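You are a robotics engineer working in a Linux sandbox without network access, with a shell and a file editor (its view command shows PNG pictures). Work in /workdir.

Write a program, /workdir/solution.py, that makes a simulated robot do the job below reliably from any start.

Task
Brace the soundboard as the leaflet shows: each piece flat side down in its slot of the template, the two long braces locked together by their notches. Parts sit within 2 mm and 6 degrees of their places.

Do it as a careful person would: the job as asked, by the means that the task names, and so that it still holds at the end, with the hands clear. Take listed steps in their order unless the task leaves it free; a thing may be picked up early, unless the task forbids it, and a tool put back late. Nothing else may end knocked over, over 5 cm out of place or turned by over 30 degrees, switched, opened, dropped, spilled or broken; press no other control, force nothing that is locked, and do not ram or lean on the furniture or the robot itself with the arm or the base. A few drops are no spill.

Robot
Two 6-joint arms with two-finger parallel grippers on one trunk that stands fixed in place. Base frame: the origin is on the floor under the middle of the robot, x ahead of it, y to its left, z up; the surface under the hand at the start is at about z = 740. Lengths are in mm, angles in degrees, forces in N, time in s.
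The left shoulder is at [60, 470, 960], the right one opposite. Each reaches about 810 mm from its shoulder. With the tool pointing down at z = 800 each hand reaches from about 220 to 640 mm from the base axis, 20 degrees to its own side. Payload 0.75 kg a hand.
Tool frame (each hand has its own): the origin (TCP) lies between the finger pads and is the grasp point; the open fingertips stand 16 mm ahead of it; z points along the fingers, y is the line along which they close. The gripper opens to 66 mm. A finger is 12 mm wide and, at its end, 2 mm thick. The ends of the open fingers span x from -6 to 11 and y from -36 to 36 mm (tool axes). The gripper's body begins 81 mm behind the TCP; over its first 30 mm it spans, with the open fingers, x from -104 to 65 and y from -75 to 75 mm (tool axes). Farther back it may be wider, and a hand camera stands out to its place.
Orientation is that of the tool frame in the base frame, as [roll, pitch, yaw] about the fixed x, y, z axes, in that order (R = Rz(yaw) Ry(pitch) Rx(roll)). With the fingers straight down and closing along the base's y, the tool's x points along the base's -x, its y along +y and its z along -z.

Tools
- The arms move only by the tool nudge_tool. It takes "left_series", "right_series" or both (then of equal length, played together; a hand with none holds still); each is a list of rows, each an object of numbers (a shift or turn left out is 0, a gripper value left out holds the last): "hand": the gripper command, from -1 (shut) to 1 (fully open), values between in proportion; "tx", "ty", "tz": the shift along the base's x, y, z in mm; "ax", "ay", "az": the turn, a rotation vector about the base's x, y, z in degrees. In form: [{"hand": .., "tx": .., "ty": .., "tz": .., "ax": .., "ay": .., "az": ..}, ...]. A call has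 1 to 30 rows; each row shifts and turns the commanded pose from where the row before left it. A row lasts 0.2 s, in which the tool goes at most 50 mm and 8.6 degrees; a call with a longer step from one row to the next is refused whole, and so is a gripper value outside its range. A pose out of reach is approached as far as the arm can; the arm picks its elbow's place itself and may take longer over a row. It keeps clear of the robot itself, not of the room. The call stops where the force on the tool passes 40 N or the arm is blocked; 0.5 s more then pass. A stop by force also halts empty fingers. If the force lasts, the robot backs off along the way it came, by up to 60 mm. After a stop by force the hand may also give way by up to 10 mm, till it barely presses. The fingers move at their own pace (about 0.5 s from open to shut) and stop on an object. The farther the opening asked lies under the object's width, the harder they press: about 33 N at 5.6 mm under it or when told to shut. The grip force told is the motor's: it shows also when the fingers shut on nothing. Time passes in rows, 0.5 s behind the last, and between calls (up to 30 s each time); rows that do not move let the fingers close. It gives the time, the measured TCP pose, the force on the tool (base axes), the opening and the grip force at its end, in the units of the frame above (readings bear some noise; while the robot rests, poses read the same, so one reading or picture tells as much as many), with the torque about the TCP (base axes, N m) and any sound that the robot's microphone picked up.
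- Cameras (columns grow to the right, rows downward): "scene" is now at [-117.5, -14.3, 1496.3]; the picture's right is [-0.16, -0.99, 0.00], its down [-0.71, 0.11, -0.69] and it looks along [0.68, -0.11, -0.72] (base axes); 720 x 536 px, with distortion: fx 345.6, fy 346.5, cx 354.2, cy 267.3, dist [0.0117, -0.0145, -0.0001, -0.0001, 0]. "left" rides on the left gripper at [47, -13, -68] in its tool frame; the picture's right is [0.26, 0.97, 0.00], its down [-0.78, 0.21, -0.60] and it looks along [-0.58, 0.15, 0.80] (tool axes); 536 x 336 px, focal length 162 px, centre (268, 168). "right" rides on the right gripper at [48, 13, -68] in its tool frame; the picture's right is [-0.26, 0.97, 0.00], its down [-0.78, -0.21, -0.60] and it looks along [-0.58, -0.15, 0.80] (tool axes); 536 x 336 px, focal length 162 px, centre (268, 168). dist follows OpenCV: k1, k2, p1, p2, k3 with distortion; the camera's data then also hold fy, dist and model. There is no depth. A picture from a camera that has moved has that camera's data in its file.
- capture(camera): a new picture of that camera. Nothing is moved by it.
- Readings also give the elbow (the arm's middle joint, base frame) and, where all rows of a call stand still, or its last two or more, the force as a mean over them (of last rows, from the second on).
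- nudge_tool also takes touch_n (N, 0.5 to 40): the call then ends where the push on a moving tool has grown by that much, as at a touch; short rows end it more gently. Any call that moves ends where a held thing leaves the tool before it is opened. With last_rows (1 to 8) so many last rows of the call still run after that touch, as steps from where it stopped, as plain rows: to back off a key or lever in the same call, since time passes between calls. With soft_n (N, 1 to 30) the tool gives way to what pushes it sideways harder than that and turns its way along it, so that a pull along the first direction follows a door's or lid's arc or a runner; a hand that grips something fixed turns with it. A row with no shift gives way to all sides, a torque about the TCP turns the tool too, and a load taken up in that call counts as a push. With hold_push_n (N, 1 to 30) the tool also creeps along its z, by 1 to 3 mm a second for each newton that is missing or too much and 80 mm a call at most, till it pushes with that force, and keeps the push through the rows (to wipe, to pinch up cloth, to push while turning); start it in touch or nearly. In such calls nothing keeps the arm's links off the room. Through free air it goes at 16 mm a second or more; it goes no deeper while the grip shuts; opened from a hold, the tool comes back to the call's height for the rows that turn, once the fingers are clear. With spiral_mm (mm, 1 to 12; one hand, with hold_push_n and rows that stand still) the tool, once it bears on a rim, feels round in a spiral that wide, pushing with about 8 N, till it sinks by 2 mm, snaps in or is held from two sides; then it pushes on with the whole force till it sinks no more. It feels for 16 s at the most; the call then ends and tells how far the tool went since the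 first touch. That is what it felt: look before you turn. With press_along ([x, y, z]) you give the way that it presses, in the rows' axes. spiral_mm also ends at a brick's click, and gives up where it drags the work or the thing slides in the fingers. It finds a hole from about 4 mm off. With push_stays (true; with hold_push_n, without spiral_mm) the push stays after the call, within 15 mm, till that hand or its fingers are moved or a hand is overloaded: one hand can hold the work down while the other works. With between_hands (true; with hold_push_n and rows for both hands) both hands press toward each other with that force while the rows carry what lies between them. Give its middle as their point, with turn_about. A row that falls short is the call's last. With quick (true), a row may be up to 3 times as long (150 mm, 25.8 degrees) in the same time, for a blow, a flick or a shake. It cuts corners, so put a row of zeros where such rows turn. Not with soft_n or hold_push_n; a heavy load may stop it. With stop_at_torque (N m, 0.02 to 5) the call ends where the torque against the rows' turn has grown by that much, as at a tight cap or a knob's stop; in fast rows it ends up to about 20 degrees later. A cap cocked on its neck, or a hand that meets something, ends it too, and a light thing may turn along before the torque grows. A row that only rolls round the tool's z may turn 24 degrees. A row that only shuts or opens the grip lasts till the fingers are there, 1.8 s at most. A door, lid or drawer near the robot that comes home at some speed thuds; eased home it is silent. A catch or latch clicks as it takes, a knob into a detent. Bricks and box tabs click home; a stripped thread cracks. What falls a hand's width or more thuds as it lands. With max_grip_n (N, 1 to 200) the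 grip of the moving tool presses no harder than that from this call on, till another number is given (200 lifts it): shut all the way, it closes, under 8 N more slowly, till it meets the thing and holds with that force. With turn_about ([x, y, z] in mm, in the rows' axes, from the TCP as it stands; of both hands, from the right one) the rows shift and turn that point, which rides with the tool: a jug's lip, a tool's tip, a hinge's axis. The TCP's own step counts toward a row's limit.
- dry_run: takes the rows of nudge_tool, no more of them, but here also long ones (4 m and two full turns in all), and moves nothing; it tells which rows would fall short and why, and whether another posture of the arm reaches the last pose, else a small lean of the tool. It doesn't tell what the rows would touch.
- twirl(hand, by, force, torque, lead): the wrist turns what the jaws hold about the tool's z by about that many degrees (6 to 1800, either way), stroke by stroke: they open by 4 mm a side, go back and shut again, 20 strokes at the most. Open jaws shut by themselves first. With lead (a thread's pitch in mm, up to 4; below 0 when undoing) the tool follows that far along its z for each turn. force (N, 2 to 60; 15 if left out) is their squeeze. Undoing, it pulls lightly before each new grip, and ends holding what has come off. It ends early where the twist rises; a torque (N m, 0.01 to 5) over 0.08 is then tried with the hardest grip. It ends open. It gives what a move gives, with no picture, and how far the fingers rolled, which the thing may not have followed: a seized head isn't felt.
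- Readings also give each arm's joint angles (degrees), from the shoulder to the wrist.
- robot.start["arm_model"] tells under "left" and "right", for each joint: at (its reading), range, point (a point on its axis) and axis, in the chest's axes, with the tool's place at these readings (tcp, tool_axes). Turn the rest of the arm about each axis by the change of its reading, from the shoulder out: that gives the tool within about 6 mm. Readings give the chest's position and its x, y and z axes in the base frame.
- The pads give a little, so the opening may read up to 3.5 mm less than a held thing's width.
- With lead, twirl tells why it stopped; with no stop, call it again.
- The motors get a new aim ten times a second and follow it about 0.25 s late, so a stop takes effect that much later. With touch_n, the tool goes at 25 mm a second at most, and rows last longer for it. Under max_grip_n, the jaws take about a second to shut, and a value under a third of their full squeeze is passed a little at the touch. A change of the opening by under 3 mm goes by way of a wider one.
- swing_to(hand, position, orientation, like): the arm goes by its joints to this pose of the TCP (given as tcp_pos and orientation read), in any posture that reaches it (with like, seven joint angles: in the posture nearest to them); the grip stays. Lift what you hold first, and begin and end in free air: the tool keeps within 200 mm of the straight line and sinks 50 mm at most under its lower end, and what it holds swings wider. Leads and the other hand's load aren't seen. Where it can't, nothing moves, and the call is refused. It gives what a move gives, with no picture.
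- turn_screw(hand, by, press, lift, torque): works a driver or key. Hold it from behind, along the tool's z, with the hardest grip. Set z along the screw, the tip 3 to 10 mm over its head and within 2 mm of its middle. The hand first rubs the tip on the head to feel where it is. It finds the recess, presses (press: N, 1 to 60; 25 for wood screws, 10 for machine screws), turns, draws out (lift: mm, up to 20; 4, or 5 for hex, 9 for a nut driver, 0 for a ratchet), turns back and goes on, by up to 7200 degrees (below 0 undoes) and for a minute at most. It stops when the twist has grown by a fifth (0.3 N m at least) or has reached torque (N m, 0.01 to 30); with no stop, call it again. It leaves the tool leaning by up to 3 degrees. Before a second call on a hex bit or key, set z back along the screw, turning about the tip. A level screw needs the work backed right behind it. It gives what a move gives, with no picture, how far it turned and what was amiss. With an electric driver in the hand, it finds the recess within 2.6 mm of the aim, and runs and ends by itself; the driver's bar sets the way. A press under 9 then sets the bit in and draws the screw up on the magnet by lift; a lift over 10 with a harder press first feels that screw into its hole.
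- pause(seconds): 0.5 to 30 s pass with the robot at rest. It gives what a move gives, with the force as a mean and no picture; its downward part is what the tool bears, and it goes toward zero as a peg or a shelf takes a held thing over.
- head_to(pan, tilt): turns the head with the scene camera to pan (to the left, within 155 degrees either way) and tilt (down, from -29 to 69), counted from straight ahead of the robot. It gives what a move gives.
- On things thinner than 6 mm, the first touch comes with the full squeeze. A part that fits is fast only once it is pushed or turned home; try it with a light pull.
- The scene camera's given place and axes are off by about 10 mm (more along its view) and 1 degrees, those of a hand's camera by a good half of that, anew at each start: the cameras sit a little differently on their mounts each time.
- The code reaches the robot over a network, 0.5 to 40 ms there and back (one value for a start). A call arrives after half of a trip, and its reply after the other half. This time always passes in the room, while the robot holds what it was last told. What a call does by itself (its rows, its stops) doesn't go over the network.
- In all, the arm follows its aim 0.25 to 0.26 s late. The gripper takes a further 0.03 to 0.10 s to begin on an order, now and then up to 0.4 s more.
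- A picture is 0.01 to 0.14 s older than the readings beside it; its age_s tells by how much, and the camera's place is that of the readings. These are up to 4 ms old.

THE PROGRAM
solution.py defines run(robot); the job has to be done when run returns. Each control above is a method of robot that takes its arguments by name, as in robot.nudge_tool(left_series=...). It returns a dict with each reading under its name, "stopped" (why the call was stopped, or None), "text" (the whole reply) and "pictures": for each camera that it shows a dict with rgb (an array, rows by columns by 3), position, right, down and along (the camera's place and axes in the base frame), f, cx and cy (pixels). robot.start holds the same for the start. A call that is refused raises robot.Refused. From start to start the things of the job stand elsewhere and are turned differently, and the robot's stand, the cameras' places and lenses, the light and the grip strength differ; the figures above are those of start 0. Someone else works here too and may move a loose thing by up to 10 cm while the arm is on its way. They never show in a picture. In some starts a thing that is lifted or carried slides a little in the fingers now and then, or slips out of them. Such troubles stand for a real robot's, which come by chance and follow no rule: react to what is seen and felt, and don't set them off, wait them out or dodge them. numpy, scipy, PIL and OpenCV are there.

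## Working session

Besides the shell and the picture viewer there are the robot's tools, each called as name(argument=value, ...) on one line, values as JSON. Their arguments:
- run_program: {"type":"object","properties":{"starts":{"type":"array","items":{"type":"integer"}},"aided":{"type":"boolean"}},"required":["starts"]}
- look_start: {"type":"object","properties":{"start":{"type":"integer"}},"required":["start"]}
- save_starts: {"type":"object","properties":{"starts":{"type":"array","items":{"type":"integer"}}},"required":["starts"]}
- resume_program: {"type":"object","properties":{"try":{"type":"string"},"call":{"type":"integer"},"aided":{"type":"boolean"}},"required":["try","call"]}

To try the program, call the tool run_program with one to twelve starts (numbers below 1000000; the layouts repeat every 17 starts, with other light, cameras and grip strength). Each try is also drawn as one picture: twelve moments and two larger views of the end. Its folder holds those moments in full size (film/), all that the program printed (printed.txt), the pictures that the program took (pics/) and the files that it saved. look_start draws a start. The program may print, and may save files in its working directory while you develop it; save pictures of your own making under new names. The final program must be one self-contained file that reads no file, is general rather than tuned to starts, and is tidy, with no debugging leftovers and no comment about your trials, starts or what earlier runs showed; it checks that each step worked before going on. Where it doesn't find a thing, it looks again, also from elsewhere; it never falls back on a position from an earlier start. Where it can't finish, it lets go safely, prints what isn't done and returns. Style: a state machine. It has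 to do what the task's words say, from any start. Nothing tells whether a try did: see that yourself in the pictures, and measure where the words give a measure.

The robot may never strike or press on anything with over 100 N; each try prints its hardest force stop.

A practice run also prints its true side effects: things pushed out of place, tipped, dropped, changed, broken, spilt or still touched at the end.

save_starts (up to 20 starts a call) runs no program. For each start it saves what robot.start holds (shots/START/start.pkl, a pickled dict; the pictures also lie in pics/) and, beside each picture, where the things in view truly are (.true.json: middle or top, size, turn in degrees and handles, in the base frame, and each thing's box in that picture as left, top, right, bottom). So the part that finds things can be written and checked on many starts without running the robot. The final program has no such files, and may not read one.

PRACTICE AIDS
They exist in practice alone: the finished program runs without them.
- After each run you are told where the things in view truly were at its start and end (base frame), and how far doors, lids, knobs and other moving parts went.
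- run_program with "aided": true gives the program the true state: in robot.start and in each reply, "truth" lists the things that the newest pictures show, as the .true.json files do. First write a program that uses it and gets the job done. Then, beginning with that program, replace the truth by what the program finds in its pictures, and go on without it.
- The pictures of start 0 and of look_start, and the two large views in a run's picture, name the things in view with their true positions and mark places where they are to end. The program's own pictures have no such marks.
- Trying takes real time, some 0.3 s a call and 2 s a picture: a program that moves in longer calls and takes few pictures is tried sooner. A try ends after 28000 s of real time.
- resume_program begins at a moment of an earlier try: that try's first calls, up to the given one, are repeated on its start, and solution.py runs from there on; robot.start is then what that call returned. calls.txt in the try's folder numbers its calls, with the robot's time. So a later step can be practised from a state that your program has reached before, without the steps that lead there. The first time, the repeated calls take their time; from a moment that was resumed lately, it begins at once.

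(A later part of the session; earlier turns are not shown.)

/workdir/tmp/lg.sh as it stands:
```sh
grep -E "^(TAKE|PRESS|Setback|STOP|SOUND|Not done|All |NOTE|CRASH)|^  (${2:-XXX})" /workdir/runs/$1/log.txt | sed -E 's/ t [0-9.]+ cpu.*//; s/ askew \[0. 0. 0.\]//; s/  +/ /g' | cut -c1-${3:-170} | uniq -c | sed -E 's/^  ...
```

```bash
cd /workdir; bash tmp/lg.sh 024_start185 | tail -90
```

```text
TAKE bridge plate [ 563.6 -371.6 739.6] yaw 103 tilt 0 right along 30 heading 180 pitch 28 h 3.5 open 45 -> STOP [435. 48. 758.] lean 0 call 50
TAKE bridge plate [435.8 47.5 757.8] yaw 90 tilt 0 left along 0 heading 180 pitch 20 h 2.9 open 45 -> bridge plate lean 0 call 83
TAKE notched long brace [608.7 233.2 740.5] yaw -2 tilt 0 left along -40 heading 0 pitch 20 h 7.2 open 21 -> notched long brace lean 0 call 124
TAKE lapped long brace [512.5 283.7 740.5] yaw 0 tilt 0 left along 0 heading 0 pitch 0 h 5.5 open 21 -> STOP [365. 48. 740.] lean 0 call 166
TAKE lapped long brace [362.6 52.4 740. ] yaw -90 tilt 0 right along 0 heading 180 pitch 28 h 7.8 open 21 -> lapped long brace lean 0 call 190
TAKE long tone bar [604.1 310.5 740. ] yaw 178 tilt 0 left along 12 heading 180 pitch 10 h 6.4 open 21 -> long tone bar lean 0 call 248
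TAKE short tone bar [552.4 458.7 740.3] yaw 165 tilt 0 left along 0 heading 180 pitch 10 h 6.4 open 21 -> short tone bar lean 0 call 284
TAKE finger brace [ 679.5 -341.1 740. ] yaw -2 tilt 0 right along 0 heading 0 pitch 20 h 7.2 open 20 -> far lower finger brace lean 29.0 call 321
Setback: the finger brace didn't go in
Setback: the finger brace isn't seated
PRESS finger brace right [-1.43 0. 11. ] [-0.64 1.16 0.69 21.33 0.47 0.2 ] call 393
Setback: the finger brace isn't seated
TAKE finger brace [614.1 -60.5 756.8] yaw -45 tilt 50 right along 0 heading 0 pitch 10 h 6.4 open 20 askew [18. -0. -3.] -> far lower finger brace lean 29.0 call 413
Setback: the finger brace isn't seated
TAKE finger brace [614.2 -62.6 756.1] yaw -45 tilt 31 right along 0 heading 0 pitch 10 h 6.4 open 20 -> far lower finger brace lean 29.0 call 458
Setback: the finger brace isn't seated
PRESS finger brace right [-0.62 0. 11. ] [ 0.84 1.31 0.65 21.93 0.22 0.14] call 503
TAKE finger brace [ 621.5 -434.5 740. ] yaw 107 tilt 0 right along 0 heading 180 pitch 10 h 6.4 open 20 -> near lower finger brace lean 0.0 call 545
TAKE finger brace [ 606.7 -511.8 740.1] yaw 13 tilt 0 right along 0 heading 0 pitch 10 h 6.4 open 20 -> far upper finger brace lean -13.5 call 586
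Setback: the finger brace isn't seated
TAKE finger brace [ 607.8 -167.5 757. ] yaw 89 tilt 47 right along 0 heading 0 pitch 10 h 6.4 open 20 askew [-25. 0. 4.] -> far upper finger brace lean -13.5 call 632
Setback: the fingers missed the finger brace
TAKE finger brace top side [ 609.4 -166.2 757.4] yaw 89 tilt 60 right along 0 heading 0 pitch 0 h 5.5 open 20 askew [-31. -0. 0.] -> far upper finger brace lean 13.5 call
Setback: the fingers missed the finger brace
TAKE finger brace top side [ 609.6 -166.2 757.4] yaw 89 tilt 61 right along 0 heading 0 pitch 20 h 7.2 open 20 askew [-29. -0. 11.] -> far upper finger brace lean -13.5 c
STOP 685 nudge_tool stopped in row 3 (right hand): the force on the tool passed its limit at 40 N (the reading [([28.2, 47.6, 0.0, 77.3, 13.2, 22.9, -76.4], [-3.0, -0.4, 
Setback: the right arm stopped in row 3 (right hand): the force on the tool passed its limit at 40 N (the readings are from after the stop); the commanded pose is now the
TAKE finger brace top side [ 608.9 -167.8 758. ] yaw 89 tilt 58 right along 0 heading 180 pitch -12 h 6.5 open 20 askew [30. -0. 6.] -> far upper finger brace lean -13.5 
Setback: the finger brace isn't seated
TAKE finger brace [ 607.1 -166.3 756.3] yaw 89 tilt 36 right along 0 heading 180 pitch -12 h 6.5 open 20 askew [18. -0. 4.] -> far upper finger brace lean -13.5 call 747
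Setback: the finger brace isn't seated
TAKE finger brace [ 606.7 -166.3 756.3] yaw 89 tilt 32 right along 0 heading 180 pitch -12 h 6.5 open 20 askew [18. -0. 4.] -> far upper finger brace lean -13.5 call 794
Setback: the finger brace isn't seated
TAKE finger brace [ 608.1 -166.4 756.8] yaw 90 tilt 48 right along 0 heading 180 pitch -12 h 6.5 open 20 askew [24. -0. 5.] -> far upper finger brace lean -13.5 call 845
Setback: the finger brace isn't seated
TAKE finger brace [ 608.2 -166.8 757. ] yaw 90 tilt 50 right along 0 heading 180 pitch -12 h 6.5 open 20 askew [24. -0. 5.] -> far upper finger brace lean -13.5 call 889
Setback: the finger brace isn't where it should be
TAKE finger brace FALLEN [ 601.8 -165.7 757.5] yaw 90 tilt 1 right along -4 heading 0 pitch 28 h 3.5 open 29 askew [ 7. 0. 13.] -> STOP [364. -32. 740.] lean 0 call 942
TAKE finger brace FALLEN [363.3 -32.4 738.8] yaw 89 tilt 1 left along 0 heading 270 pitch 41 h 4.5 open 57 -> STOP [374. 48. 740.] lean 76 call 969
TAKE finger brace [363.8 47.3 740.1] yaw 89 tilt 1 right along 0 heading 0 pitch 28 h 7.8 open 20 -> far upper finger brace lean -13.5 call 1006
Setback: the finger brace isn't seated
TAKE finger brace [ 607.9 -166.6 757. ] yaw 90 tilt 47 right along 0 heading 180 pitch -12 h 6.5 open 20 askew [24. -0. 5.] -> far upper finger brace lean -13.5 call 1054
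STOP 1062 nudge_tool stopped in row 1 (right hand): the force on the tool passed its limit at 40 N (the reading [([30.1, 51.0, 0.0, 67.8, -1.5, 36.6, 119.9], [-2.4, -0.6,
      5 Setback: the finger brace isn't where it should be
TAKE finger brace FALLEN [ 603.3 -163.3 757.8] yaw 88 tilt 1 right along -4 heading 0 pitch 28 h 3.5 open 24 -> STOP [364. -32. 740.] lean 0 call 1131
TAKE finger brace FALLEN [363. -29.7 739.7] yaw 90 tilt 0 left along 0 heading 270 pitch 41 h 4.5 open 57 -> STOP [374. 48. 740.] lean 76 call 1156
Not done: far upper finger brace, near upper finger brace, flat neck brace, thick cross bar
```

```bash
cd /workdir; awk '/call 373/,0' runs/024_start180/log.txt | sed -E 's/  +/ /g' | cut -c1-200 | head -70
```

```text
TAKE finger brace [ 547.5 -395. 740. ] yaw 133 tilt 0 right along 0 heading 180 pitch 0 h 5.5 open 20 askew [0. 0. 0.] -> near lower finger brace lean 0.0 call 373 t 835.4 cpu 53 wall 556
 fit060 finger brace [-0.08 0.04 0.09 0.1 0.02 0.01] sd [0.77 0.78 0.57 0.66 0.29 0.24] hits [58, 58] [58, 58] share 1.00 strain 0 [0, 0]
 grasp [-0.47 -0.42 0.19 -0.05 -0.27 -0.08] F [ 0.7 -0.2 3.4] open 20.5 call 379
 fit061 finger brace [ 0.35 -0.04 -0.2 0.13 -0.02 0.07] sd [0.61 0.25 1.21 0.73 2.59 0.45] hits [19] [19] share 1.00 strain 0 [1]
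 hover [ 3.17 1.04 7.91 13.4 -4.03 -0.44] F [-5.3 -7.2 1.6] open 5.8 call 389
 landed [ 3.68 2.16 2.54 13.8 -3.92 -0.43] F [-2.9 -3.2 9. ] open 5.8 call 390
 slid 4.5 [ 3.71 -0.62 2.53 13.59 -3.96 -0.74] F [ 2.1 -3. 8.5] open 5.8 call 394
 slid 3.5 [-0.25 -0.23 2.27 13.66 -3.04 -0.64] F [-4.7 -7. 6.9] open 5.8 call 397
 flat [-0.76 -0.65 0.52 -0.03 0.26 0.14] F [-1.6 2.2 12.7] open 5.8 call 398
 fit062 finger brace [-0.33 -0.11 -0.08 -0.04 0.73 -0.11] sd [0.6 0.25 1.22 0.73 2.61 0.45] hits [19] [19] share 1.00 strain 0 [1]
 fit063 finger brace [-0.33 -0.11 -0.08 -0.04 0.73 -0.11] sd [0.6 0.25 1.22 0.73 2.61 0.45] hits [19, 0] [19, 0] share 1.00 strain 0 [1, 0]
 seen [-0.96 -0.59 0.31 0.05 0.98 0.08] F [-1.6 2.2 12.7] open 5.8 call 400
 opened [-1.06 -1.3 -1.07 -0.14 0.67 -0.02] F [-2.6 -1.7 1.6] open 11.7 call 402
 fit064 finger brace [-0.81 -0.74 2.24 -0.21 2.49 -0.03] sd [0.48 0.27 1.24 1.13 1.34 0.25] hits [0, 58] [0, 58] share 1.00 strain 3 [0, 1]
 CHECK finger brace side 0.8 [1.28 1.3 3.19 3.21] blur 1.47 share 1.00 2 [-0.81 -0.74 2.24 -0.21 2.49 -0.03]
 fit065 finger brace [-1.17 -0.62 1.44 -0.21 3.67 0.11] sd [0.23 0.21 0.61 0.94 0.5 0.2 ] hits [0, 57, 58] [0, 58, 58] share 0.99 strain 5 [0, 1, 0]
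 CHECK finger brace side 1.2 [0.02 0.04 2.83 2.86] blur 0.74 share 0.99 3 [-1.17 -0.62 1.44 -0.21 3.67 0.11]
 fit066 finger brace [-1.16 -0.57 1.31 0.02 3.65 0.05] sd [0.13 0.17 0.3 0.84 0.33 0.2 ] hits [0, 58, 58, 58] [0, 58, 58, 58] share 1.00 strain 7 [0, 1, 0, 1]
 CHECK finger brace side 1.2 [-0.09 -0.09 2.71 2.71] blur 0.43 share 1.00 4 [-1.16 -0.57 1.31 0.02 3.65 0.05]
Setback: the finger brace isn't seated
PRESS finger brace right [-8.8 0. 11. ] [-1.16 -0.57 1.31 0.02 3.65 0.05] call 413
 fit067 finger brace [-0.02 0.01 0.01 -0.3 0.1 -0.04] sd [0.1 0.14 0.27 0.68 0.3 0.15] hits [0, 57, 58, 58, 58] [0, 58, 58, 58, 58] share 1.00 strain 4 [0, 1, 0, 1, 1]
 touch [-0.46 -0.12 0.05 0.08 0.09 -0.37] F [-5.2 -5.3 5.3] open 0.2 call 419
 slid 1.5 [ 0.18 -3.69 -0.27 0.05 0.39 -0.07] F [-3.5 -1.6 6. ] open 0.2 call 420
 drawn [ 5.6 -9.11 8.28 0.24 1.39 0.22] F [-1.3 -2.6 4.1] open 0.2 call 421
 fit068 finger brace [-1.09 -1.46 2.27 2.36 1.11 0.08] sd [0.64 0.22 1.32 1.28 1.32 0.23] hits [0, 32] [0, 58] share 0.55 strain 3 [0, 1]
 CHECK finger brace side 1.5 [1.7 1.99 2.55 2.84] blur 1.59 share 0.55 2 [-1.09 -1.46 2.27 2.36 1.11 0.08]
 fit069 finger brace [-0.55 -1.73 3.02 1.5 0.46 0.13] sd [0.16 0.22 0.31 1.25 0.6 0.23] hits [0, 33, 20] [0, 58, 58] share 0.46 strain 5 [0, 1, 1]
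 CHECK finger brace side 1.8 [2.75 2.93 3.1 3.29] blur 0.54 share 0.46 3 [-0.55 -1.73 3.02 1.5 0.46 0.13]
 fit070 finger brace [ 0.28 -2.6 1.97 -19.43 -0.79 -0.12] sd [0.22 0.26 0.28 1.43 0.64 0.29] hits [0, 8, 20, 40] [0, 58, 39, 58] share 0.44 strain 27 [0, 1, 1, 1]
 CHECK finger brace side 2.8 [0.5 1.11 2.83 3.44] blur 0.59 share 0.44 4 [ 0.28 -2.6 1.97 -19.43 -0.79 -0.12]
Setback: the finger brace isn't where it should be
 fit071 finger brace [-0.82 1.47 0.37 10.9 2.05 -1.09] sd [0.15 0.25 0.31 1.4 0.63 0.24] hits [29, 43, 20] [58, 58, 40] share 0.59 strain 21 [1, 1, 1]
 fit072 finger brace [ 0.05 1.52 0.13 10.5 -1.16 0.24] sd [0.17 0.23 0.34 1.31 0.74 0.24] hits [41, 26, 16] [58, 58, 40] share 0.53 strain 10 [1, 1, 1]
 fit073 finger brace [ -0.79 -0.25 1.18 -10.55 -2.01 -0.1 ] sd [0.15 0.41 0.34 2.09 0.74 0.4 ] hits [27, 37, 18] [58, 58, 39] share 0.53 strain 20 [1, 1, 1]
 fit074 finger brace [ 1.06 2.96 -1.37 16.24 -4.17 -0.85] sd [0.2 0.28 0.35 1.51 0.72 0.28] hits [40, 32, 25] [58, 58, 40] share 0.62 strain 33 [1, 1, 1]
 fit075 finger brace FALLEN [-0.32 0.28 -0.06 5.23 0.76 -0.6 ] sd [0.12 0.22 0.17 0.87 0.36 0.5 ] hits [58, 58, 40] [58, 58, 40] share 1.00 strain 2 [1, 1, 1]
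 fit076 finger brace FALLEN [-0.22 0.58 -0. 8.14 0.84 -0.7 ] sd [0.12 0.22 0.17 0.87 0.36 0.5 ] hits [58, 58, 40] [58, 58, 40] share 1.00 strain 2 [1, 1, 1]
 fit077 finger brace FALLEN [ 0.17 1.65 0.43 13.69 0.94 -1.31] sd [0.12 0.22 0.17 0.87 0.36 0.5 ] hits [58, 58, 40] [58, 58, 40] share 1.00 strain 4 [1, 1, 1]
 fit078 finger brace FALLEN [ 2.6 1.36 -2.44 25.13 -4.21 0.4 ] sd [0.22 0.38 0.19 1.41 0.4 0.93] hits [20, 37, 15] [58, 58, 45] share 0.45 strain 14 [1, 1, 1]
 fit079 finger brace FALLEN [ 0.88 1.75 -1.58 4.94 -1.89 0.96] sd [0.17 0.5 0.27 2.41 0.6 0.39] hits [32, 41, 35] [58, 58, 40] share 0.69 strain 5 [1, 1, 1]
 fit080 finger brace FALLEN [-0.25 -1.17 -1.48 -4.25 -0.97 -1.06] sd [0.18 0.74 0.29 3.8 0.64 0.28] hits [32, 45, 23] [58, 58, 40] share 0.64 strain 13 [1, 1, 1]
 fit081 finger brace FALLEN [ 0.33 3.15 -1.19 10.49 -1.09 0.09] sd [0.17 0.49 0.27 2.39 0.6 0.4 ] hits [32, 41, 35] [58, 58, 40] share 0.69 strain 7 [1, 1, 1]
 fit082 finger brace FALLEN [ 0.71 -0.28 -1.93 -3.72 -1.26 0.51] sd [0.17 0.51 0.28 2.47 0.61 0.38] hits [31, 41, 35] [58, 58, 40] share 0.69 strain 5 [1, 1, 1]
 fit083 finger brace FALLEN top side [ 0.29 -0.1 0.12 7.1 -0.3 -0.33] sd [0.14 0.29 0.09 1.03 0.29 0.57] hits [34, 42, 18] [52, 58, 39] share 0.63 strain 12 [1, 1, 1]
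 fit084 finger brace FALLEN top side [ 1.32 -0.83 -1.8 -2.05 -3.56 -0.89] sd [0.27 0.68 0.46 5.13 1.12 0.57] hits [8, 15, 17] [58, 58, 40] share 0.26 strain 2 [1, 1, 1]
 fit085 finger brace FALLEN top side [ 1.46 -0.84 -1.94 -2.8 -3.67 -1.26] sd [0.24 0.72 0.46 5.46 1.16 0.57] hits [7, 14, 16] [58, 58, 40] share 0.24 strain 2 [1, 1, 1]
 fit086 finger brace FALLEN top side [-0.95 1.79 -5.45 -9.37 7.26 11.52] sd [0.22 0.48 0.35 3.44 0.65 0.62] hits [7, 22, 13] [58, 58, 40] share 0.27 strain 13 [1, 1, 1]
Setback: no hand can bring the finger brace to its slot
 fit087 finger brace [-0.57 1.23 0.11 12.06 1.78 -1.14] sd [0.14 0.22 0.33 1.29 0.74 0.21] hits [25, 42, 42] [58, 58, 58] share 0.63 strain 11 [1, 1, 1]
 fit088 finger brace [ 0.21 2.57 0.69 21.13 -1.37 0.61] sd [0.15 0.22 0.33 1.27 0.73 0.21] hits [26, 42, 42] [58, 58, 58] share 0.63 strain 17 [1, 1, 1]
 fit089 finger brace [ 0.19 3.5 0.71 26.89 -1.98 -0.7 ] sd [0.14 0.23 0.34 1.31 0.78 0.21] hits [26, 41, 43] [58, 58, 58] share 0.63 strain 21 [1, 1, 1]
 fit090 finger brace [-0.64 2.07 2.01 4.51 -2.51 -0.25] sd [0.12 0.33 0.26 1.44 0.68 0.49] hits [34, 35, 44] [58, 58, 58] share 0.65 strain 9 [1, 1, 1]
 fit091 finger brace FALLEN [-0.17 0.37 0.06 4.54 0.31 -0.14] sd [0.11 0.2 0.16 0.85 0.35 0.48] hits [58, 58, 58] [58, 58, 58] share 1.00 strain 1 [1, 1, 1]
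 fit092 finger brace FALLEN [-0.02 0.92 0.17 9.68 0.12 -0.11] sd [0.11 0.2 0.16 0.85 0.35 0.48] hits [58, 58, 58] [58, 58, 58] share 1.00 strain 3 [1, 1, 1]
 fit093 finger brace FALLEN [ 0.13 2.86 1.22 24.61 0.01 -0.41] sd [0.11 0.2 0.16 0.85 0.35 0.48] hits [58, 58, 58] [58, 58, 58] share 1.00 strain 11 [1, 1, 1]
 fit094 finger brace FALLEN [-0.52 0.79 0.28 7. 1.22 1.88] sd [0.18 0.34 0.19 1.29 0.4 0.93] hits [23, 25, 21] [58, 58, 58] share 0.40 strain 6 [1, 1, 1]
 fit095 finger brace FALLEN [ 0.32 2.61 -1.25 11.39 -1.58 -0.41] sd [0.16 0.63 0.28 3.3 0.65 0.31] hits [31, 42, 44] [58, 58, 58] share 0.67 strain 5 [1, 1, 1]
 fit096 finger brace FALLEN [-0.18 -0.97 -0.29 -5.49 -2.22 -0.8 ] sd [0.17 0.69 0.28 3.62 0.6 0.27] hits [29, 44, 44] [58, 58, 58] share 0.67 strain 10 [1, 1, 1]
 fit097 finger brace FALLEN [ 0.29 0.59 -1.81 3.3 -0.92 -0.04] sd [0.17 0.72 0.28 3.79 0.67 0.27] hits [31, 42, 43] [58, 58, 58] share 0.67 strain 3 [1, 1, 1]
 fit098 finger brace FALLEN [-0.16 3.94 -0.8 16.51 -0.68 -0.68] sd [0.16 0.6 0.27 3.14 0.64 0.33] hits [30, 42, 44] [58, 58, 58] share 0.67 strain 7 [1, 1, 1]
 fit099 finger brace FALLEN top side [ 0.34 -0.03 0.19 6.78 -0.69 0.94] sd [0.13 0.27 0.08 0.96 0.21 0.58] hits [37, 43, 42] [56, 58, 58] share 0.71 strain 13 [1, 1, 1]
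 fit100 finger brace FALLEN top side [ 0.14 -0.2 -5.08 -0.95 4.47 -0.06] sd [0.18 0.58 0.39 4.73 0.71 0.44] hits [6, 21, 15] [58, 58, 58] share 0.24 strain 3 [1, 1, 1]
 fit101 finger brace FALLEN top side [ 0.4 -0.13 -5.03 -1.22 3.95 0.73] sd [0.18 0.57 0.38 4.64 0.72 0.44] hits [6, 20, 15] [58, 58, 58] share 0.24 strain 3 [1, 1, 1]
 fit102 finger brace FALLEN top side [ 0.12 0.84 -2.05 4.26 5.84 1.81] sd [0.32 0.39 0.81 3.16 1.96 0.73] hits [8, 11, 17] [46, 49, 45] share 0.26 strain 2 [1, 1, 1]
Setback: no hand can bring the finger brace to its slot
 fit103 finger brace [-0.91 1.25 0.49 10.18 2.24 -1.26] sd [0.16 0.25 0.32 1.41 0.59 0.23] hits [28, 43, 19] [58, 58, 40] share 0.58 strain 21 [1, 1, 1]
 fit104 finger brace [ 0.13 1.34 0.05 10.18 -1.26 -0.09] sd [0.18 0.21 0.34 1.17 0.68 0.23] hits [41, 25, 15] [58, 58, 40] share 0.52 strain 10 [1, 1, 1]
 fit105 finger brace [-0.89 2.97 2.79 7.34 -2.25 -0.33] sd [0.14 0.35 0.28 1.5 0.56 0.51] hits [33, 35, 20] [58, 58, 39] share 0.57 strain 7 [1, 1, 1]
 fit106 finger brace [ 2.41 2.38 -2.87 7.28 -3.23 -2.13] sd [0.28 0.37 0.38 2.06 0.62 0.43] hits [21, 30, 26] [58, 58, 42] share 0.49 strain 12 [1, 1, 1]
```

```bash
cd /workdir; awk '/call 586/,/call 632/' runs/024_start185/log.txt | sed -E 's/  +/ /g' | cut -c1-200 | head -40; echo; awk '/call 747/,/call 845/' runs/024_start185/log.txt | sed -E 's/  +/ /g' | cut -c1-200 | grep -v fit | head -50
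```

```text
TAKE finger brace [ 606.7 -511.8 740.1] yaw 13 tilt 0 right along 0 heading 0 pitch 10 h 6.4 open 20 askew [0. 0. 0.] -> far upper finger brace lean -13.5 call 586 t 1172.6 cpu 53 wall 762
 fit100 finger brace [ 0.25 0.07 0.05 -0.03 -0.02 -0. ] sd [0.83 0.73 0.54 0.6 0.29 0.22] hits [58, 58] [58, 58] share 1.00 strain 0 [0, 0]
 grasp [ 0.9 -0.79 0.02 0.05 0.29 -0.18] F [-4. -0.3 -0.6] open 20.4 call 593
 fit101 finger brace [ 0.05 0.03 0.47 -0.22 -2.9 0.01] sd [0.7 0.17 1.12 0.71 1.13 0.33] hits [20] [21] share 0.95 strain 1 [1]
 hover [ -2.74 -2.1 9.05 -13.59 3.96 -0.48] F [12.5 7.5 -3.4] open 6.1 call 603
 landed [ -4.28 -0.51 1.77 -13.29 4.15 -0.44] F [-8.1 -5.1 6.6] open 6.1 call 604
 slid 3.5 [ -4.2 0.15 1.74 -13.17 4.16 -0.73] F [7.1 0.5 7.6] open 6.1 call 607
 slid 11.0 [ -1.33 -0.29 -0.46 -13.58 3.85 -0.59] F [ -3.2 -15.1 4.9] open 6.1 call 615
 flat [ -0.01 -0.13 -0.5 -13.63 -0.32 -0.07] F [5.4 2.8 7.6] open 6.1 call 616
 fit102 finger brace [ 0.91 -0.07 0.65 0.03 0.54 0.26] sd [0.73 0.18 1.12 0.72 1.09 0.36] hits [19] [19] share 1.00 strain 1 [1]
 fit103 finger brace [ 0.91 -0.07 0.65 0.03 0.54 0.26] sd [0.73 0.18 1.12 0.72 1.09 0.36] hits [19, 0] [19, 0] share 1.00 strain 1 [1, 0]
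 seen [ 1.15 -0.24 0.04 -13.57 0.27 0.04] F [5.4 2.8 7.6] open 6.1 call 618
 opened [ 0.83 1.72 -1.02 -13.37 0.37 0.08] F [-0.3 -2.2 3.8] open 11.8 call 620
 fit104 finger brace [ -0.14 -0.97 0.93 -12.32 -0.75 0.19] sd [0.65 0.31 1.43 1.77 1.44 0.35] hits [0, 32] [0, 58] share 0.55 strain 7 [0, 1]
 CHECK finger brace side 1.1 [-0.1 0.46 1.4 1.95] blur 1.74 share 0.55 2 [ -0.14 -0.97 0.93 -12.32 -0.75 0.19]
 fit105 finger brace [ -0.53 -2.28 1.82 -46.07 0.3 -0.08] sd [0.1 0.22 0.18 1.1 0.4 0.26] hits [0, 49, 57] [0, 58, 58] share 0.91 strain 87 [0, 1, 1]
 CHECK finger brace side 3.4 [-0.79 -0.61 4.25 4.44] blur 0.41 share 0.91 3 [ -0.53 -2.28 1.82 -46.07 0.3 -0.08]
 fit106 finger brace [ -0.51 -2.38 1.96 -47.22 0.61 -0.06] sd [0.09 0.16 0.14 0.84 0.3 0.18] hits [0, 50, 58, 58] [0, 58, 58, 58] share 0.95 strain 92 [0, 1, 1, 1]
 CHECK finger brace side 3.6 [-0.81 -0.41 4.33 4.73] blur 0.31 share 0.95 4 [ -0.51 -2.38 1.96 -47.22 0.61 -0.06]
Setback: the finger brace isn't seated
TAKE finger brace [ 607.8 -167.5 757. ] yaw 89 tilt 47 right along 0 heading 0 pitch 10 h 6.4 open 20 askew [-25. 0. 4.] -> far upper finger brace lean -13.5 call 632 t 1243.5 cpu 55 wall 803

TAKE finger brace [ 607.1 -166.3 756.3] yaw 89 tilt 36 right along 0 heading 180 pitch -12 h 6.5 open 20 askew [18. -0. 4.] -> far upper finger brace lean -13.5 call 747 t 1481.3 cpu 76 wall 945
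 grasp [-1. 0.35 -0.02 -0.07 -0.22 -0.04] F [ 0.4 -1.8 8.2] open 19.9 call 754
 hover [ -3.39 -1.62 7.96 -13.47 4.1 -0.6 ] F [ 0.5 0. -4.1] open 5.9 call 764
 landed [ -3.33 -1.65 1.8 -13.58 3.89 -0.44] F [-3.7 -1.3 8.1] open 5.9 call 765
 slid 7.5 [ -4.03 -0.23 2.16 -13.17 4.19 -0.54] F [14.4 3.5 7.8] open 5.9 call 771
 slid 6.0 [ 0.1 -0.52 1.65 -13.46 3.51 -0.76] F [ 6.8 -5.3 6.5] open 5.9 call 776
 flat [ 0.79 -0.85 0.52 -13.52 -0.05 0.1 ] F [10.2 3.4 10.8] open 5.9 call 777
 seen [ 0.64 -0.22 0.75 -13.8 0.33 0.02] F [10.2 3.4 10.8] open 5.9 call 779
 opened [ 0.67 0.39 -0.17 -13.51 0.62 0.11] F [ 1.2 -1.1 5.7] open 11.5 call 781
 CHECK finger brace side 1.7 [-0.51 -0.45 3.12 3.19] blur 0.53 share 0.99 2 [ 0.69 -1.19 1.34 -31.28 -0.05 -0.13]
 CHECK finger brace side 1.7 [-0.48 -0.41 3.17 3.25] blur 0.35 share 0.99 3 [ 0.72 -1.2 1.38 -31.49 0.1 -0.01]
 CHECK finger brace side 1.8 [-0.64 -0.53 3.04 3.15] blur 0.28 share 1.00 4 [ 0.7 -1.25 1.25 -31.74 0.15 0.01]
Setback: the finger brace isn't seated
TAKE finger brace [ 606.7 -166.3 756.3] yaw 89 tilt 32 right along 0 heading 180 pitch -12 h 6.5 open 20 askew [18. -0. 4.] -> far upper finger brace lean -13.5 call 794 t 1564.3 cpu 79 wall 997
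 grasp [-0.5 -0.29 0.86 -0.02 -0.04 -0.1 ] F [-1.6 -1. 2.8] open 19.7 call 800
 hover [ -2.76 -1.22 7.97 -13.47 3.81 -0.7 ] F [11.4 5.8 -2.8] open 5.8 call 812
 landed [ -2.81 -2.43 1.65 -13.58 3.99 -0.5 ] F [-9.3 -5.3 5.8] open 5.8 call 813
 slid 9.0 [ -3.07 -0.92 1.93 -13.29 4.19 -0.42] F [10.5 1.2 5.1] open 5.9 call 820
 slid 7.5 [ -0.45 -1.49 1.25 -13.46 3.81 -0.8 ] F [ 1.6 -9.6 4.6] open 5.8 call 826
 flat [ 0.58 -1.42 0.23 -13.63 -0.32 -0.02] F [12.6 4. 7.3] open 5.8 call 827
 seen [ 0.64 -0.28 0.77 -14.44 0.36 0.06] F [12.6 4. 7.3] open 5.8 call 829
 opened [ 0.52 0.56 -0.78 -14.34 0.45 0.19] F [ 0.5 -1. 6.3] open 11.8 call 831
 CHECK finger brace side 2.9 [-1.44 -0.82 3.21 3.83] blur 0.61 share 0.92 2 [ 0.67 -1.93 1.19 -41.68 -0.68 -0.54]
 CHECK finger brace side 2.3 [-1.23 -0.52 2.77 3.49] blur 0.46 share 0.67 3 [ 0.67 -1.63 1.13 -34.89 0.97 0.08]
 CHECK finger brace side 3.9 [-0.87 -0.75 4.32 4.44] blur 0.31 share 0.88 4 [ 0.62 -2.67 1.78 -47.9 -0.19 0.05]
Setback: the finger brace isn't seated
TAKE finger brace [ 608.1 -166.4 756.8] yaw 90 tilt 48 right along 0 heading 180 pitch -12 h 6.5 open 20 askew [24. -0. 5.] -> far upper finger brace lean -13.5 call 845 t 1655.0 cpu 81 wall 1059
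```

```bash
cd /workdir/tmp; cat lean2.py; python lean2.py 024 | cut -c1-200; python lean2.py 022 | cut -c1-200
```

```text
import re,glob,sys
import numpy as np
v=lambda l,k=0:[float(x) for x in re.findall(r'\[([^\]]*)\]',l)[k].split()]
for run in sys.argv[1:]:
  for f in sorted(glob.glob(f'/workdir/runs/{run}_start*/log.txt')):
    s=f.split('start')[1].split('/')[0]; on=False; out=''
    for l in open(f):
        if l.startswith('TAKE'):
            if out: print(out)
            m=re.search(r'-> (\w+ \w+) finger brace lean (\S+)',l); on=bool(m) and float(m[2])!=0; out=''
            if on: out=f"{s} {m[1][4:7]} {m[2]:>5} p{re.search(r'pitch (-?[0-9]+)',l)[1]} h{re.search(r'heading ([0-9]+)',l)[1]}"; nchk=0
        elif not on: continue
        elif l.startswith('  grasp'): out+=' g%.1f'%v(l)[2]
        elif l.startswith('  slid'): out+=' s'+l.split()[1]
        elif l.startswith('  flat'): a=v(l); out+=' fl(%.1f,%.1f,%.1f)'%tuple(a[:3])
        elif l.startswith('  seen'): a=v(l); out+=' se(%.1f,%.1f,%.1f r%.0f)'%tuple(a[:4])
        elif l.startswith('  opened'): a=v(l); out+=' op(%.1f,%.1f,%.1f)'%tuple(a[:3])
        elif 'CHECK' in l and not nchk: a=v(l,-1); out+=' C(%.1f,%.1f,%.1f r%.0f)'%tuple(a[:4]); nchk=1
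        elif l.startswith('PRESS'): out+=' P'
        elif l.startswith('Setback'): out+=' X'
    if out: print(out)
170 low -13.5 p20 h180 g-0.7 s2.5 s4.5 fl(-1.1,-0.1,0.0) se(-1.3,-0.1,0.7 r-14) op(-0.4,-0.0,0.8) C(-0.8,0.0,0.1 r1)
172 low -13.5 p10 h180 g0.3 s6.0 s3.5 fl(-2.1,-0.8,0.1) se(-1.2,-0.5,-0.2 r-14) op(-1.2,-1.6,0.8) C(-1.0,-0.3,-0.6 r-0)
173 low -13.5 p10 h180 g-0.5 s9.0 s4.5 fl(0.0,-1.7,1.1) se(-0.5,-0.7,1.9 r-15) op(-0.4,1.4,0.3) C(-1.2,-1.3,0.4 r-25) X P s2.5
175 low -13.5 p10 h180 g0.3 s9.0 s6.0 fl(-1.9,-1.5,1.6) se(-0.4,-1.4,1.7 r-14) op(-0.3,-0.9,0.9) C(-1.1,-0.4,-0.6 r0)
176 upp -13.5 p20 h0 g-0.2 s4.5 s9.0 fl(-0.3,-0.8,-1.7) se(2.1,-1.0,-1.0 r-13) op(2.7,-1.8,-0.8) C(0.9,-0.1,-0.2 r0)
179 low -13.5 p10 h180 g0.5 s9.0 s7.5 fl(-1.5,-1.1,1.8) se(-0.3,-1.2,2.0 r-14) op(-0.6,-1.6,2.8) C(-0.8,-0.1,0.3 r1)
180 low -13.5 p10 h180 g0.1 s7.5 s7.5 fl(-2.1,-0.7,2.1) se(-0.7,-0.8,1.2 r-14) op(-0.6,-1.0,1.4) C(-1.2,-0.4,-0.6 r0)
182 upp -13.5 p28 h0 g0.5 s7.5 s6.0 fl(0.1,-1.7,-1.4) se(0.8,-0.3,0.5 r-14) op(1.6,1.9,-2.4) C(0.7,-0.7,1.2 r-32) X
182 upp -13.5 p20 h0 g-0.5 s11.0 s7.5 fl(0.3,-1.8,0.6) se(0.9,-0.9,0.6 r-14) op(1.1,-1.1,1.4) C(0.6,0.1,0.3 r-0)
183 low  13.5 p0 h0 g0.6 s2.5 s7.5 fl(-0.4,0.7,0.1) se(-0.4,0.5,-0.4 r14) op(-0.1,0.7,0.1) C(-0.8,0.3,-0.1 r0)
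184 low -29.0 p10 h180 g-0.9 s4.5 s4.5 fl(-2.3,-0.2,0.4) se(-2.2,-1.0,0.3 r-29) op(-1.8,-1.7,1.7) C(-0.8,-1.2,1.0 r-21) X P s2.5
184 upp -13.5 p20 h0 g0.8 s6.0 s11.0 fl(-0.3,-0.7,-1.6) se(1.4,-0.6,-0.5 r-13) op(1.4,-1.8,-0.1) C(0.8,0.0,-0.0 r1)
185 low  29.0 p20 h0 g-0.1 s2.5 s3.5 fl(3.2,0.3,-0.1) se(2.5,-0.0,0.5 r29) X s3.5 s11.0 fl(-0.0,0.9,-0.2) se(0.6,0.8,0.3 r29) op(0.4,1.0,1.2) C(-0.2,1.1,0.3 r20) X P s4.5 X
185 low  29.0 p10 h0 g-1.9 s2.5 s4.5 fl(1.5,1.0,0.2) se(1.7,1.1,0.4 r29) op(1.6,0.2,0.7) C(0.8,0.3,1.1 r19) X
185 low  29.0 p10 h0 g-1.9 s3.5 s4.5 fl(1.2,1.0,0.3) se(1.6,1.0,0.6 r29) op(1.4,0.4,0.5) C(1.1,1.3,0.4 r21) X P s4.5
185 upp -13.5 p10 h0 g0.0 s3.5 s11.0 fl(-0.0,-0.1,-0.5) se(1.1,-0.2,0.0 r-14) op(0.8,1.7,-1.0) C(-0.1,-1.0,0.9 r-12) X
185 upp -13.5 p10 h0 g-1.3 X
185 upp  13.5 p0 h0 g-2.0 X
185 upp -13.5 p20 h0 g-3.1 X
185 upp -13.5 p-12 h180 g-0.9 s7.5 s6.0 fl(1.0,-1.0,0.7) se(0.7,-0.2,0.6 r-15) op(0.8,1.1,-1.1) C(0.7,-1.6,1.3 r-35) X
185 upp -13.5 p-12 h180 g-0.0 s7.5 s6.0 fl(0.8,-0.8,0.5) se(0.6,-0.2,0.8 r-14) op(0.7,0.4,-0.2) C(0.7,-1.2,1.3 r-31) X
185 upp -13.5 p-12 h180 g0.9 s9.0 s7.5 fl(0.6,-1.4,0.2) se(0.6,-0.3,0.8 r-14) op(0.5,0.6,-0.8) C(0.7,-1.9,1.2 r-42) X
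185 upp -13.5 p-12 h180 g-1.4 s4.5 s6.0 fl(1.6,-1.0,-0.9) se(0.7,-0.5,0.3 r-14) op(2.0,1.1,-1.6) C(0.1,-1.5,0.4 r-36) X
185 upp -13.5 p-12 h180 g-1.7 s3.5 s4.5 fl(1.8,-1.5,-0.3) se(0.7,-0.5,0.3 r-14) op(1.3,1.8,-2.1) C(-0.9,0.1,-1.4 r-8) X
185 upp -13.5 p28 h0 g-0.6 s7.5 s9.0 fl(0.8,-0.8,1.7) se(0.8,-0.3,0.6 r-14) op(0.8,0.9,-0.2) C(-1.5,-1.0,-1.5 r-8) X
185 upp -13.5 p-12 h180 g-1.5 X X X X op(0.6,0.4,-3.2) X
136 low -13.5 p20 h180 g0.3 s3.5 s4.5 fl(-1.3,0.0,-0.4) se(-1.1,-0.1,-0.1 r-14) op(-0.9,-0.4,-0.1) C(-0.8,0.4,-0.1 r2)
138 low -13.5 p10 h180 g-0.9 s6.0 s6.0 fl(-2.4,-0.9,0.8) se(-0.9,-0.4,0.7 r-14) op(0.0,-1.0,0.8) C(-0.9,0.3,-0.5 r-1)
139 low -13.5 p10 h180 g0.6 s11.0 s7.5 fl(-1.9,-1.8,2.0) se(-0.3,-1.1,2.1 r-14) op(-0.4,-1.1,2.9) C(-1.2,-0.3,-0.4 r-0) X
140 low -13.5 p10 h180 g0.3 s6.0 s7.5 fl(-1.7,-0.8,1.1) se(-1.0,-0.4,1.1 r-14) op(-0.8,0.5,-0.1) C(-1.1,-0.5,-0.7 r-0)
142 upp -13.5 p20 h0 g0.4 s11.0 s9.0 fl(-0.5,-2.5,-0.9) se(1.2,-0.6,0.5 r-14) op(0.8,-0.6,0.6) C(0.9,0.3,-0.1 r-0)
145 low -13.5 p10 h180 g-0.1 s6.0 s6.0 fl(-0.9,-0.8,0.1) se(-0.6,-0.6,0.4 r-14) op(-1.0,0.5,0.7) C(-0.5,-0.3,0.6 r0)
146 low -13.5 p10 h180 g0.4 s6.0 s4.5 fl(-1.8,-1.0,0.2) se(-1.4,-0.5,0.1 r-14) op(-1.1,-1.6,0.1) C(-1.3,-0.5,-0.8 r0)
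150 low -29.0 p10 h180 g0.2 s7.5 s11.0 fl(0.1,-1.1,1.0) se(-1.6,-0.8,2.5 r-29) op(-1.6,-1.5,3.8) C(-1.0,-1.3,1.0 r-19) X P s1.5
150 upp -13.5 p20 h0 g-0.8 s6.0 s11.0 fl(0.2,-0.5,-1.2) se(1.1,-0.6,-0.3 r-13) op(0.9,-0.5,-0.6) C(0.5,0.5,0.6 r1)
151 low -29.0 p10 h180 g-1.0 s6.0 s6.0 fl(-0.8,-0.7,1.7) se(-2.2,-0.9,2.1 r-29) X s4.5 s7.5 fl(0.6,-1.5,2.5) se(0.3,-2.0,2.4 r-29) op(0.4,-2.3,2.2) C(0.6,-1.2,0.6 r-20) X P s2.5
151 upp -13.5 p10 h0 g-1.2 s4.5 s11.0 fl(-0.1,-0.5,-0.5) se(1.3,-0.6,-0.5 r-13) op(1.6,0.0,-2.1) C(1.1,-0.8,0.7 r-13) X
151 upp -13.5 p10 h0 g-2.7 X
151 upp -13.5 p20 h0 g-0.2 X X X X op(0.6,-0.9,-0.3)
151 upp  13.5 p0 h0 g-0.4 s11.0 s7.5 fl(2.5,5.0,11.0) se(0.8,4.8,13.6 r13) X s9.0 s6.0 fl(-1.4,1.6,14.6) se(-2.6,1.6,15.8 r14) X X s11.0 s6.0 fl(-2.1,3.6,16.3) se(-4.4,4.0,16.8 r14) X op(1.2,-1.9,0.4)
151 upp -13.5 p28 h0 g0.3 s9.0 s11.0 fl(38.7,27.1,-3.4) se(38.4,27.9,-0.8 r-12) X s6.0 s6.0 fl(-2.7,-0.8,-0.5) se(-0.4,-0.7,-0.2 r-13) op(-0.6,-0.3,-1.0) C(-0.4,0.3,-0.5 r-0) X X X
```

```bash
cd /workdir; for s in 170 172 173 175 176 177 179 182 183 184; do echo == $s; bash tmp/lg.sh 024_start$s | grep -B1 -E "^ *[0-9]* ?(Setback|PRESS|STOP|SOUND)" | cut -c1-150; done
```

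```text
== 170
TAKE bridge plate [ 480. -437.6 746.1] yaw 82 tilt 0 right along 20 heading 180 pitch 0 h 1.2 open 45 -> bridge plate lean 0 call 49
Setback: the bridge plate isn't seated
--
TAKE long tone bar [523.6 367.5 739.9] yaw 168 tilt 0 left along 12 heading 180 pitch 10 h 6.4 open 21 -> long tone bar lean 0 call 244
Setback: the short tone bar isn't where it should be
== 172
== 173
TAKE bridge plate [ 559.9 -480.5 738.2] yaw -1 tilt 0 right along -20 heading 0 pitch 10 h 2.1 open 45 -> bridge plate lean 0 call 49
STOP 70 nudge_tool stopped in row 2 (right hand): the force on the tool passed its limit at 40 N (the reading [([44.4, 65.2, 0.0, 26.6, 5.3, 83.4, 46.
Setback: the right arm stopped in row 2 (right hand): the force on the tool passed its limit at 40 N (the readings are from after the stop); the comma
STOP 78 nudge_tool stopped in row 6 (right hand): the force on the tool passed its limit at 40 N (the reading [([42.8, 63.4, 0.0, 23.0, 10.4, 86.3, 44
Setback: the right arm stopped in row 6 (right hand): the force on the tool passed its limit at 40 N (the readings are from after the stop); the comma
      2 Setback: the bridge plate can't be put in from this grip
--
TAKE finger brace [ 651.5 -395.4 739.6] yaw 147 tilt 0 right along 0 heading 180 pitch 10 h 6.4 open 20 -> far lower finger brace lean -13.5 call 361
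Setback: the finger brace isn't seated
PRESS finger brace right [-0.24 0. 11. ] [ -0.8 -1.43 1.08 -26.28 0.05 0.1 ] call 408
== 175
== 176
TAKE bridge plate [482.3 4.8 757.8] yaw 89 tilt 0 left along 30 heading 180 pitch 20 h 2.9 open 45 -> bridge plate lean 0 call 79
Setback: the bridge plate isn't seated
--
TAKE short tone bar [536.9 470.7 740.4] yaw 128 tilt 0 left along 0 heading 180 pitch 10 h 6.4 open 21 -> short tone bar lean 0 call 322
Setback: the finger brace isn't where it should be
--
TAKE finger brace [ 680.1 -276.1 740. ] yaw 124 tilt 0 right along 0 heading 180 pitch 28 h 7.8 open 31 askew [-14. 0. -26.] -> near upper finger brac
Setback: the fingers missed the finger brace
--
TAKE finger brace [353.2 46. 740.1] yaw 90 tilt 0 right along 0 heading 0 pitch 10 h 6.4 open 20 -> near upper finger brace lean 0.0 call 626
Setback: the fingers missed the finger brace
== 177
== 179
TAKE bridge plate [ 458. -374.3 751.5] yaw 52 tilt 14 right along 10 heading 0 pitch 10 h 2.1 open 45 -> bridge plate lean 0 call 49
Setback: the right arm can't reach there
== 182
TAKE bridge plate [ 535.1 -309.8 750.6] yaw 41 tilt 14 right along -30 heading 0 pitch 20 h 2.9 open 45 -> STOP [454. 71. 758.] lean 0 call 48
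Setback: the bridge plate isn't where it should be
--
TAKE finger brace [ 733.7 -438.8 740.1] yaw 24 tilt 0 right along 0 heading 0 pitch 28 h 7.8 open 25 askew [ 7. 0. 13.] -> far upper finger brace lean
Setback: the finger brace isn't seated
== 183
TAKE lapped long brace [299. -2.8 740.4] yaw -90 tilt 1 right along 0 heading 180 pitch 10 h 6.4 open 21 -> lapped long brace lean 0 call 188
Setback: the lapped long brace isn't seated
PRESS lapped long brace right [26. 0. 16.] [-0.99 0.49 2.72 -0.56 0.07 -0.68] call 241
== 184
TAKE finger brace [ 617.7 -344. 740. ] yaw 172 tilt 0 right along 0 heading 180 pitch 10 h 6.4 open 20 -> far lower finger brace lean -29.0 call 276
Setback: the finger brace isn't seated
PRESS finger brace right [ 1.53 0. 11. ] [ -0.8 -1.5 0.78 -23.58 -0.55 0.41] call 320
```

```bash
cd /workdir; sed -n '612,626p' runs/024_start185/calls.txt | cut -c1-220; ls runs/024_start185/ | grep -v fit; ls runs/024_start185/pics | head -5; ls runs/024_start185/pics | wc -l; cat tmp/exp7.py | head -50; cat src/b_kin.py
```

```text
612 1210.4 s nudge_tool
613 1211.7 s nudge_tool
614 1213.0 s nudge_tool
615 1214.3 s nudge_tool
616 1217.2 s nudge_tool
617 1217.2 s capture
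618 1217.3 s capture
619 1218.4 s nudge_tool
620 1219.5 s nudge_tool
621 1220.6 s nudge_tool
622 1222.9 s nudge_tool
623 1225.0 s nudge_tool
624 1227.2 s nudge_tool
625 1227.2 s capture
626 1227.3 s capture
calls.txt
film
film.png
log.pkl
log.txt
pics
printed.txt
solution.py
000_left.json
000_left.png
000_right.json
000_right.png
000_scene.json
514

TRIAL = [0]; TOPPLED = [False]; RNG = [None]
def tip_back(self):
    arm = self.arm
    if TRIAL[0] == 3 and not TOPPLED[0]:
        TOPPLED[0] = True; far = RNG[0].choice([6, 8, 11])
        print("NOTE topple", far)
        arm.ease(); let_go(arm, self.goal)
        arm.glide(raised(arm.slid(arm.pose, far * self.across), 2), pace=2)
        arm.glide(arm.pose @ shift(z=-12), pace=2)
        return
    push = RNG[0].choice([0, 1.5, 3])
    print("NOTE push", push, "lean", self.lean)
    arm.ease(DOWN + push * self.across)
    debug("eased", self.rig, arm, self.goal)
    let_go(arm, self.goal)
    arm.glide(arm.pose @ shift(z=-12), pace=2)
Insertion.tip_back = tip_back
_check = Job.check
def check(self):
    nxt = _check(self)
    if self.piece and self.piece.slot:
        TRIAL[0] += 1
        print("NOTE trial done", TRIAL[0])
        if TRIAL[0] >= 4: return self.finish
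        self.piece.slot = None
        move = Planner(self.rig, self.piece, ONLY[0]).aside()
        self.move = move
        take(self.rig, self.piece, move); set_down(self.rig, move)
        self.piece.slot = "used"
        return self.survey
    return nxt
Job.check = check
def choose(self):
    far = [p for p in self.rig.pieces if p.pose[0, 3] > 740 and p.kind == "finger brace" and not p.slot]
    if far: self.piece = far[0]; return self.examine
    return _choose(self)
Job.choose = choose
_run = run
def run(robot):
    RNG[0] = np.random.default_rng(int(robot.start["pictures"]["scene"]["rgb"].sum()))
    _run(robot)
Job.review = Job.survey
MOST_EFFORT = 10
# ----------------------------------------------------------------------------
# The arms' kinematics
# ----------------------------------------------------------------------------

SIDE = {"left": -1, "right": 1}
UPPER_ARM, ELBOW_OFFSET, FOREARM, HAND = 300.0, 60.0, 300.0, 200.0
JOINT_MIN = np.array([-175, -104, 2, -175, -105, -175.0])
JOINT_MAX = np.array([175, 70, 178, 175, 126, 175.0])
POINTING_DOWN = turn("y", 180)


def shoulder(side):
    return np.array([60.0, -470.0 * SIDE[side], 960.0])


def links(side, q):
    """The frames at the shoulder, the elbow, the wrist and the TCP."""
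    sign = SIDE[side]
    upper = frame(None, shoulder(side)) @ turn("z", sign * q[0]) @ turn("y", q[1])
    elbow = upper @ shift(ELBOW_OFFSET, 0, UPPER_ARM) @ turn("y", q[2] - 90)
    wrist = elbow @ shift(FOREARM) @ turn("x", sign * q[3]) @ turn("y", q[4])
    return upper, elbow, wrist, wrist @ turn("x", sign * q[5]) @ shift(HAND) @ turn("y", 90)


def forward(side, q):
    return links(side, q)[3]


def joints_for(side, pose):
    """The joint angles that give this pose of the TCP, or None beyond the arm's length."""
    sign = SIDE[side]
    wrist = pose[:3, 3] - HAND * pose[:3, 2] - shoulder(side)
    upper, bend = np.hypot(UPPER_ARM, ELBOW_OFFSET), np.arctan2(ELBOW_OFFSET, UPPER_ARM)
    cosine = (wrist @ wrist - upper ** 2 - FOREARM ** 2) / (2 * upper * FOREARM)
    if abs(cosine) >= 1:
        return None
    fold = np.arccos(cosine)
    lean = (np.arctan2(np.hypot(wrist[0], wrist[1]), wrist[2])
            - np.arctan2(FOREARM * np.sin(fold), upper + FOREARM * cosine))
    q = np.array([np.arctan2(wrist[1], wrist[0]), lean - bend, fold + bend]) / DEG
    rest = (turn("z", q[0]) @ turn("y", q[1] + q[2] - 90)).T[:3, :3] @ (pose @ turn("y", -90))[:3, :3]
    hand = np.array([np.arctan2(rest[1, 0], -rest[2, 0]), np.arccos(np.clip(rest[0, 0], -1, 1)),
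                     np.arctan2(rest[0, 1], rest[0, 2])]) / DEG
    return np.r_[q, hand] * [sign, 1, 1, sign, 1, sign]
```

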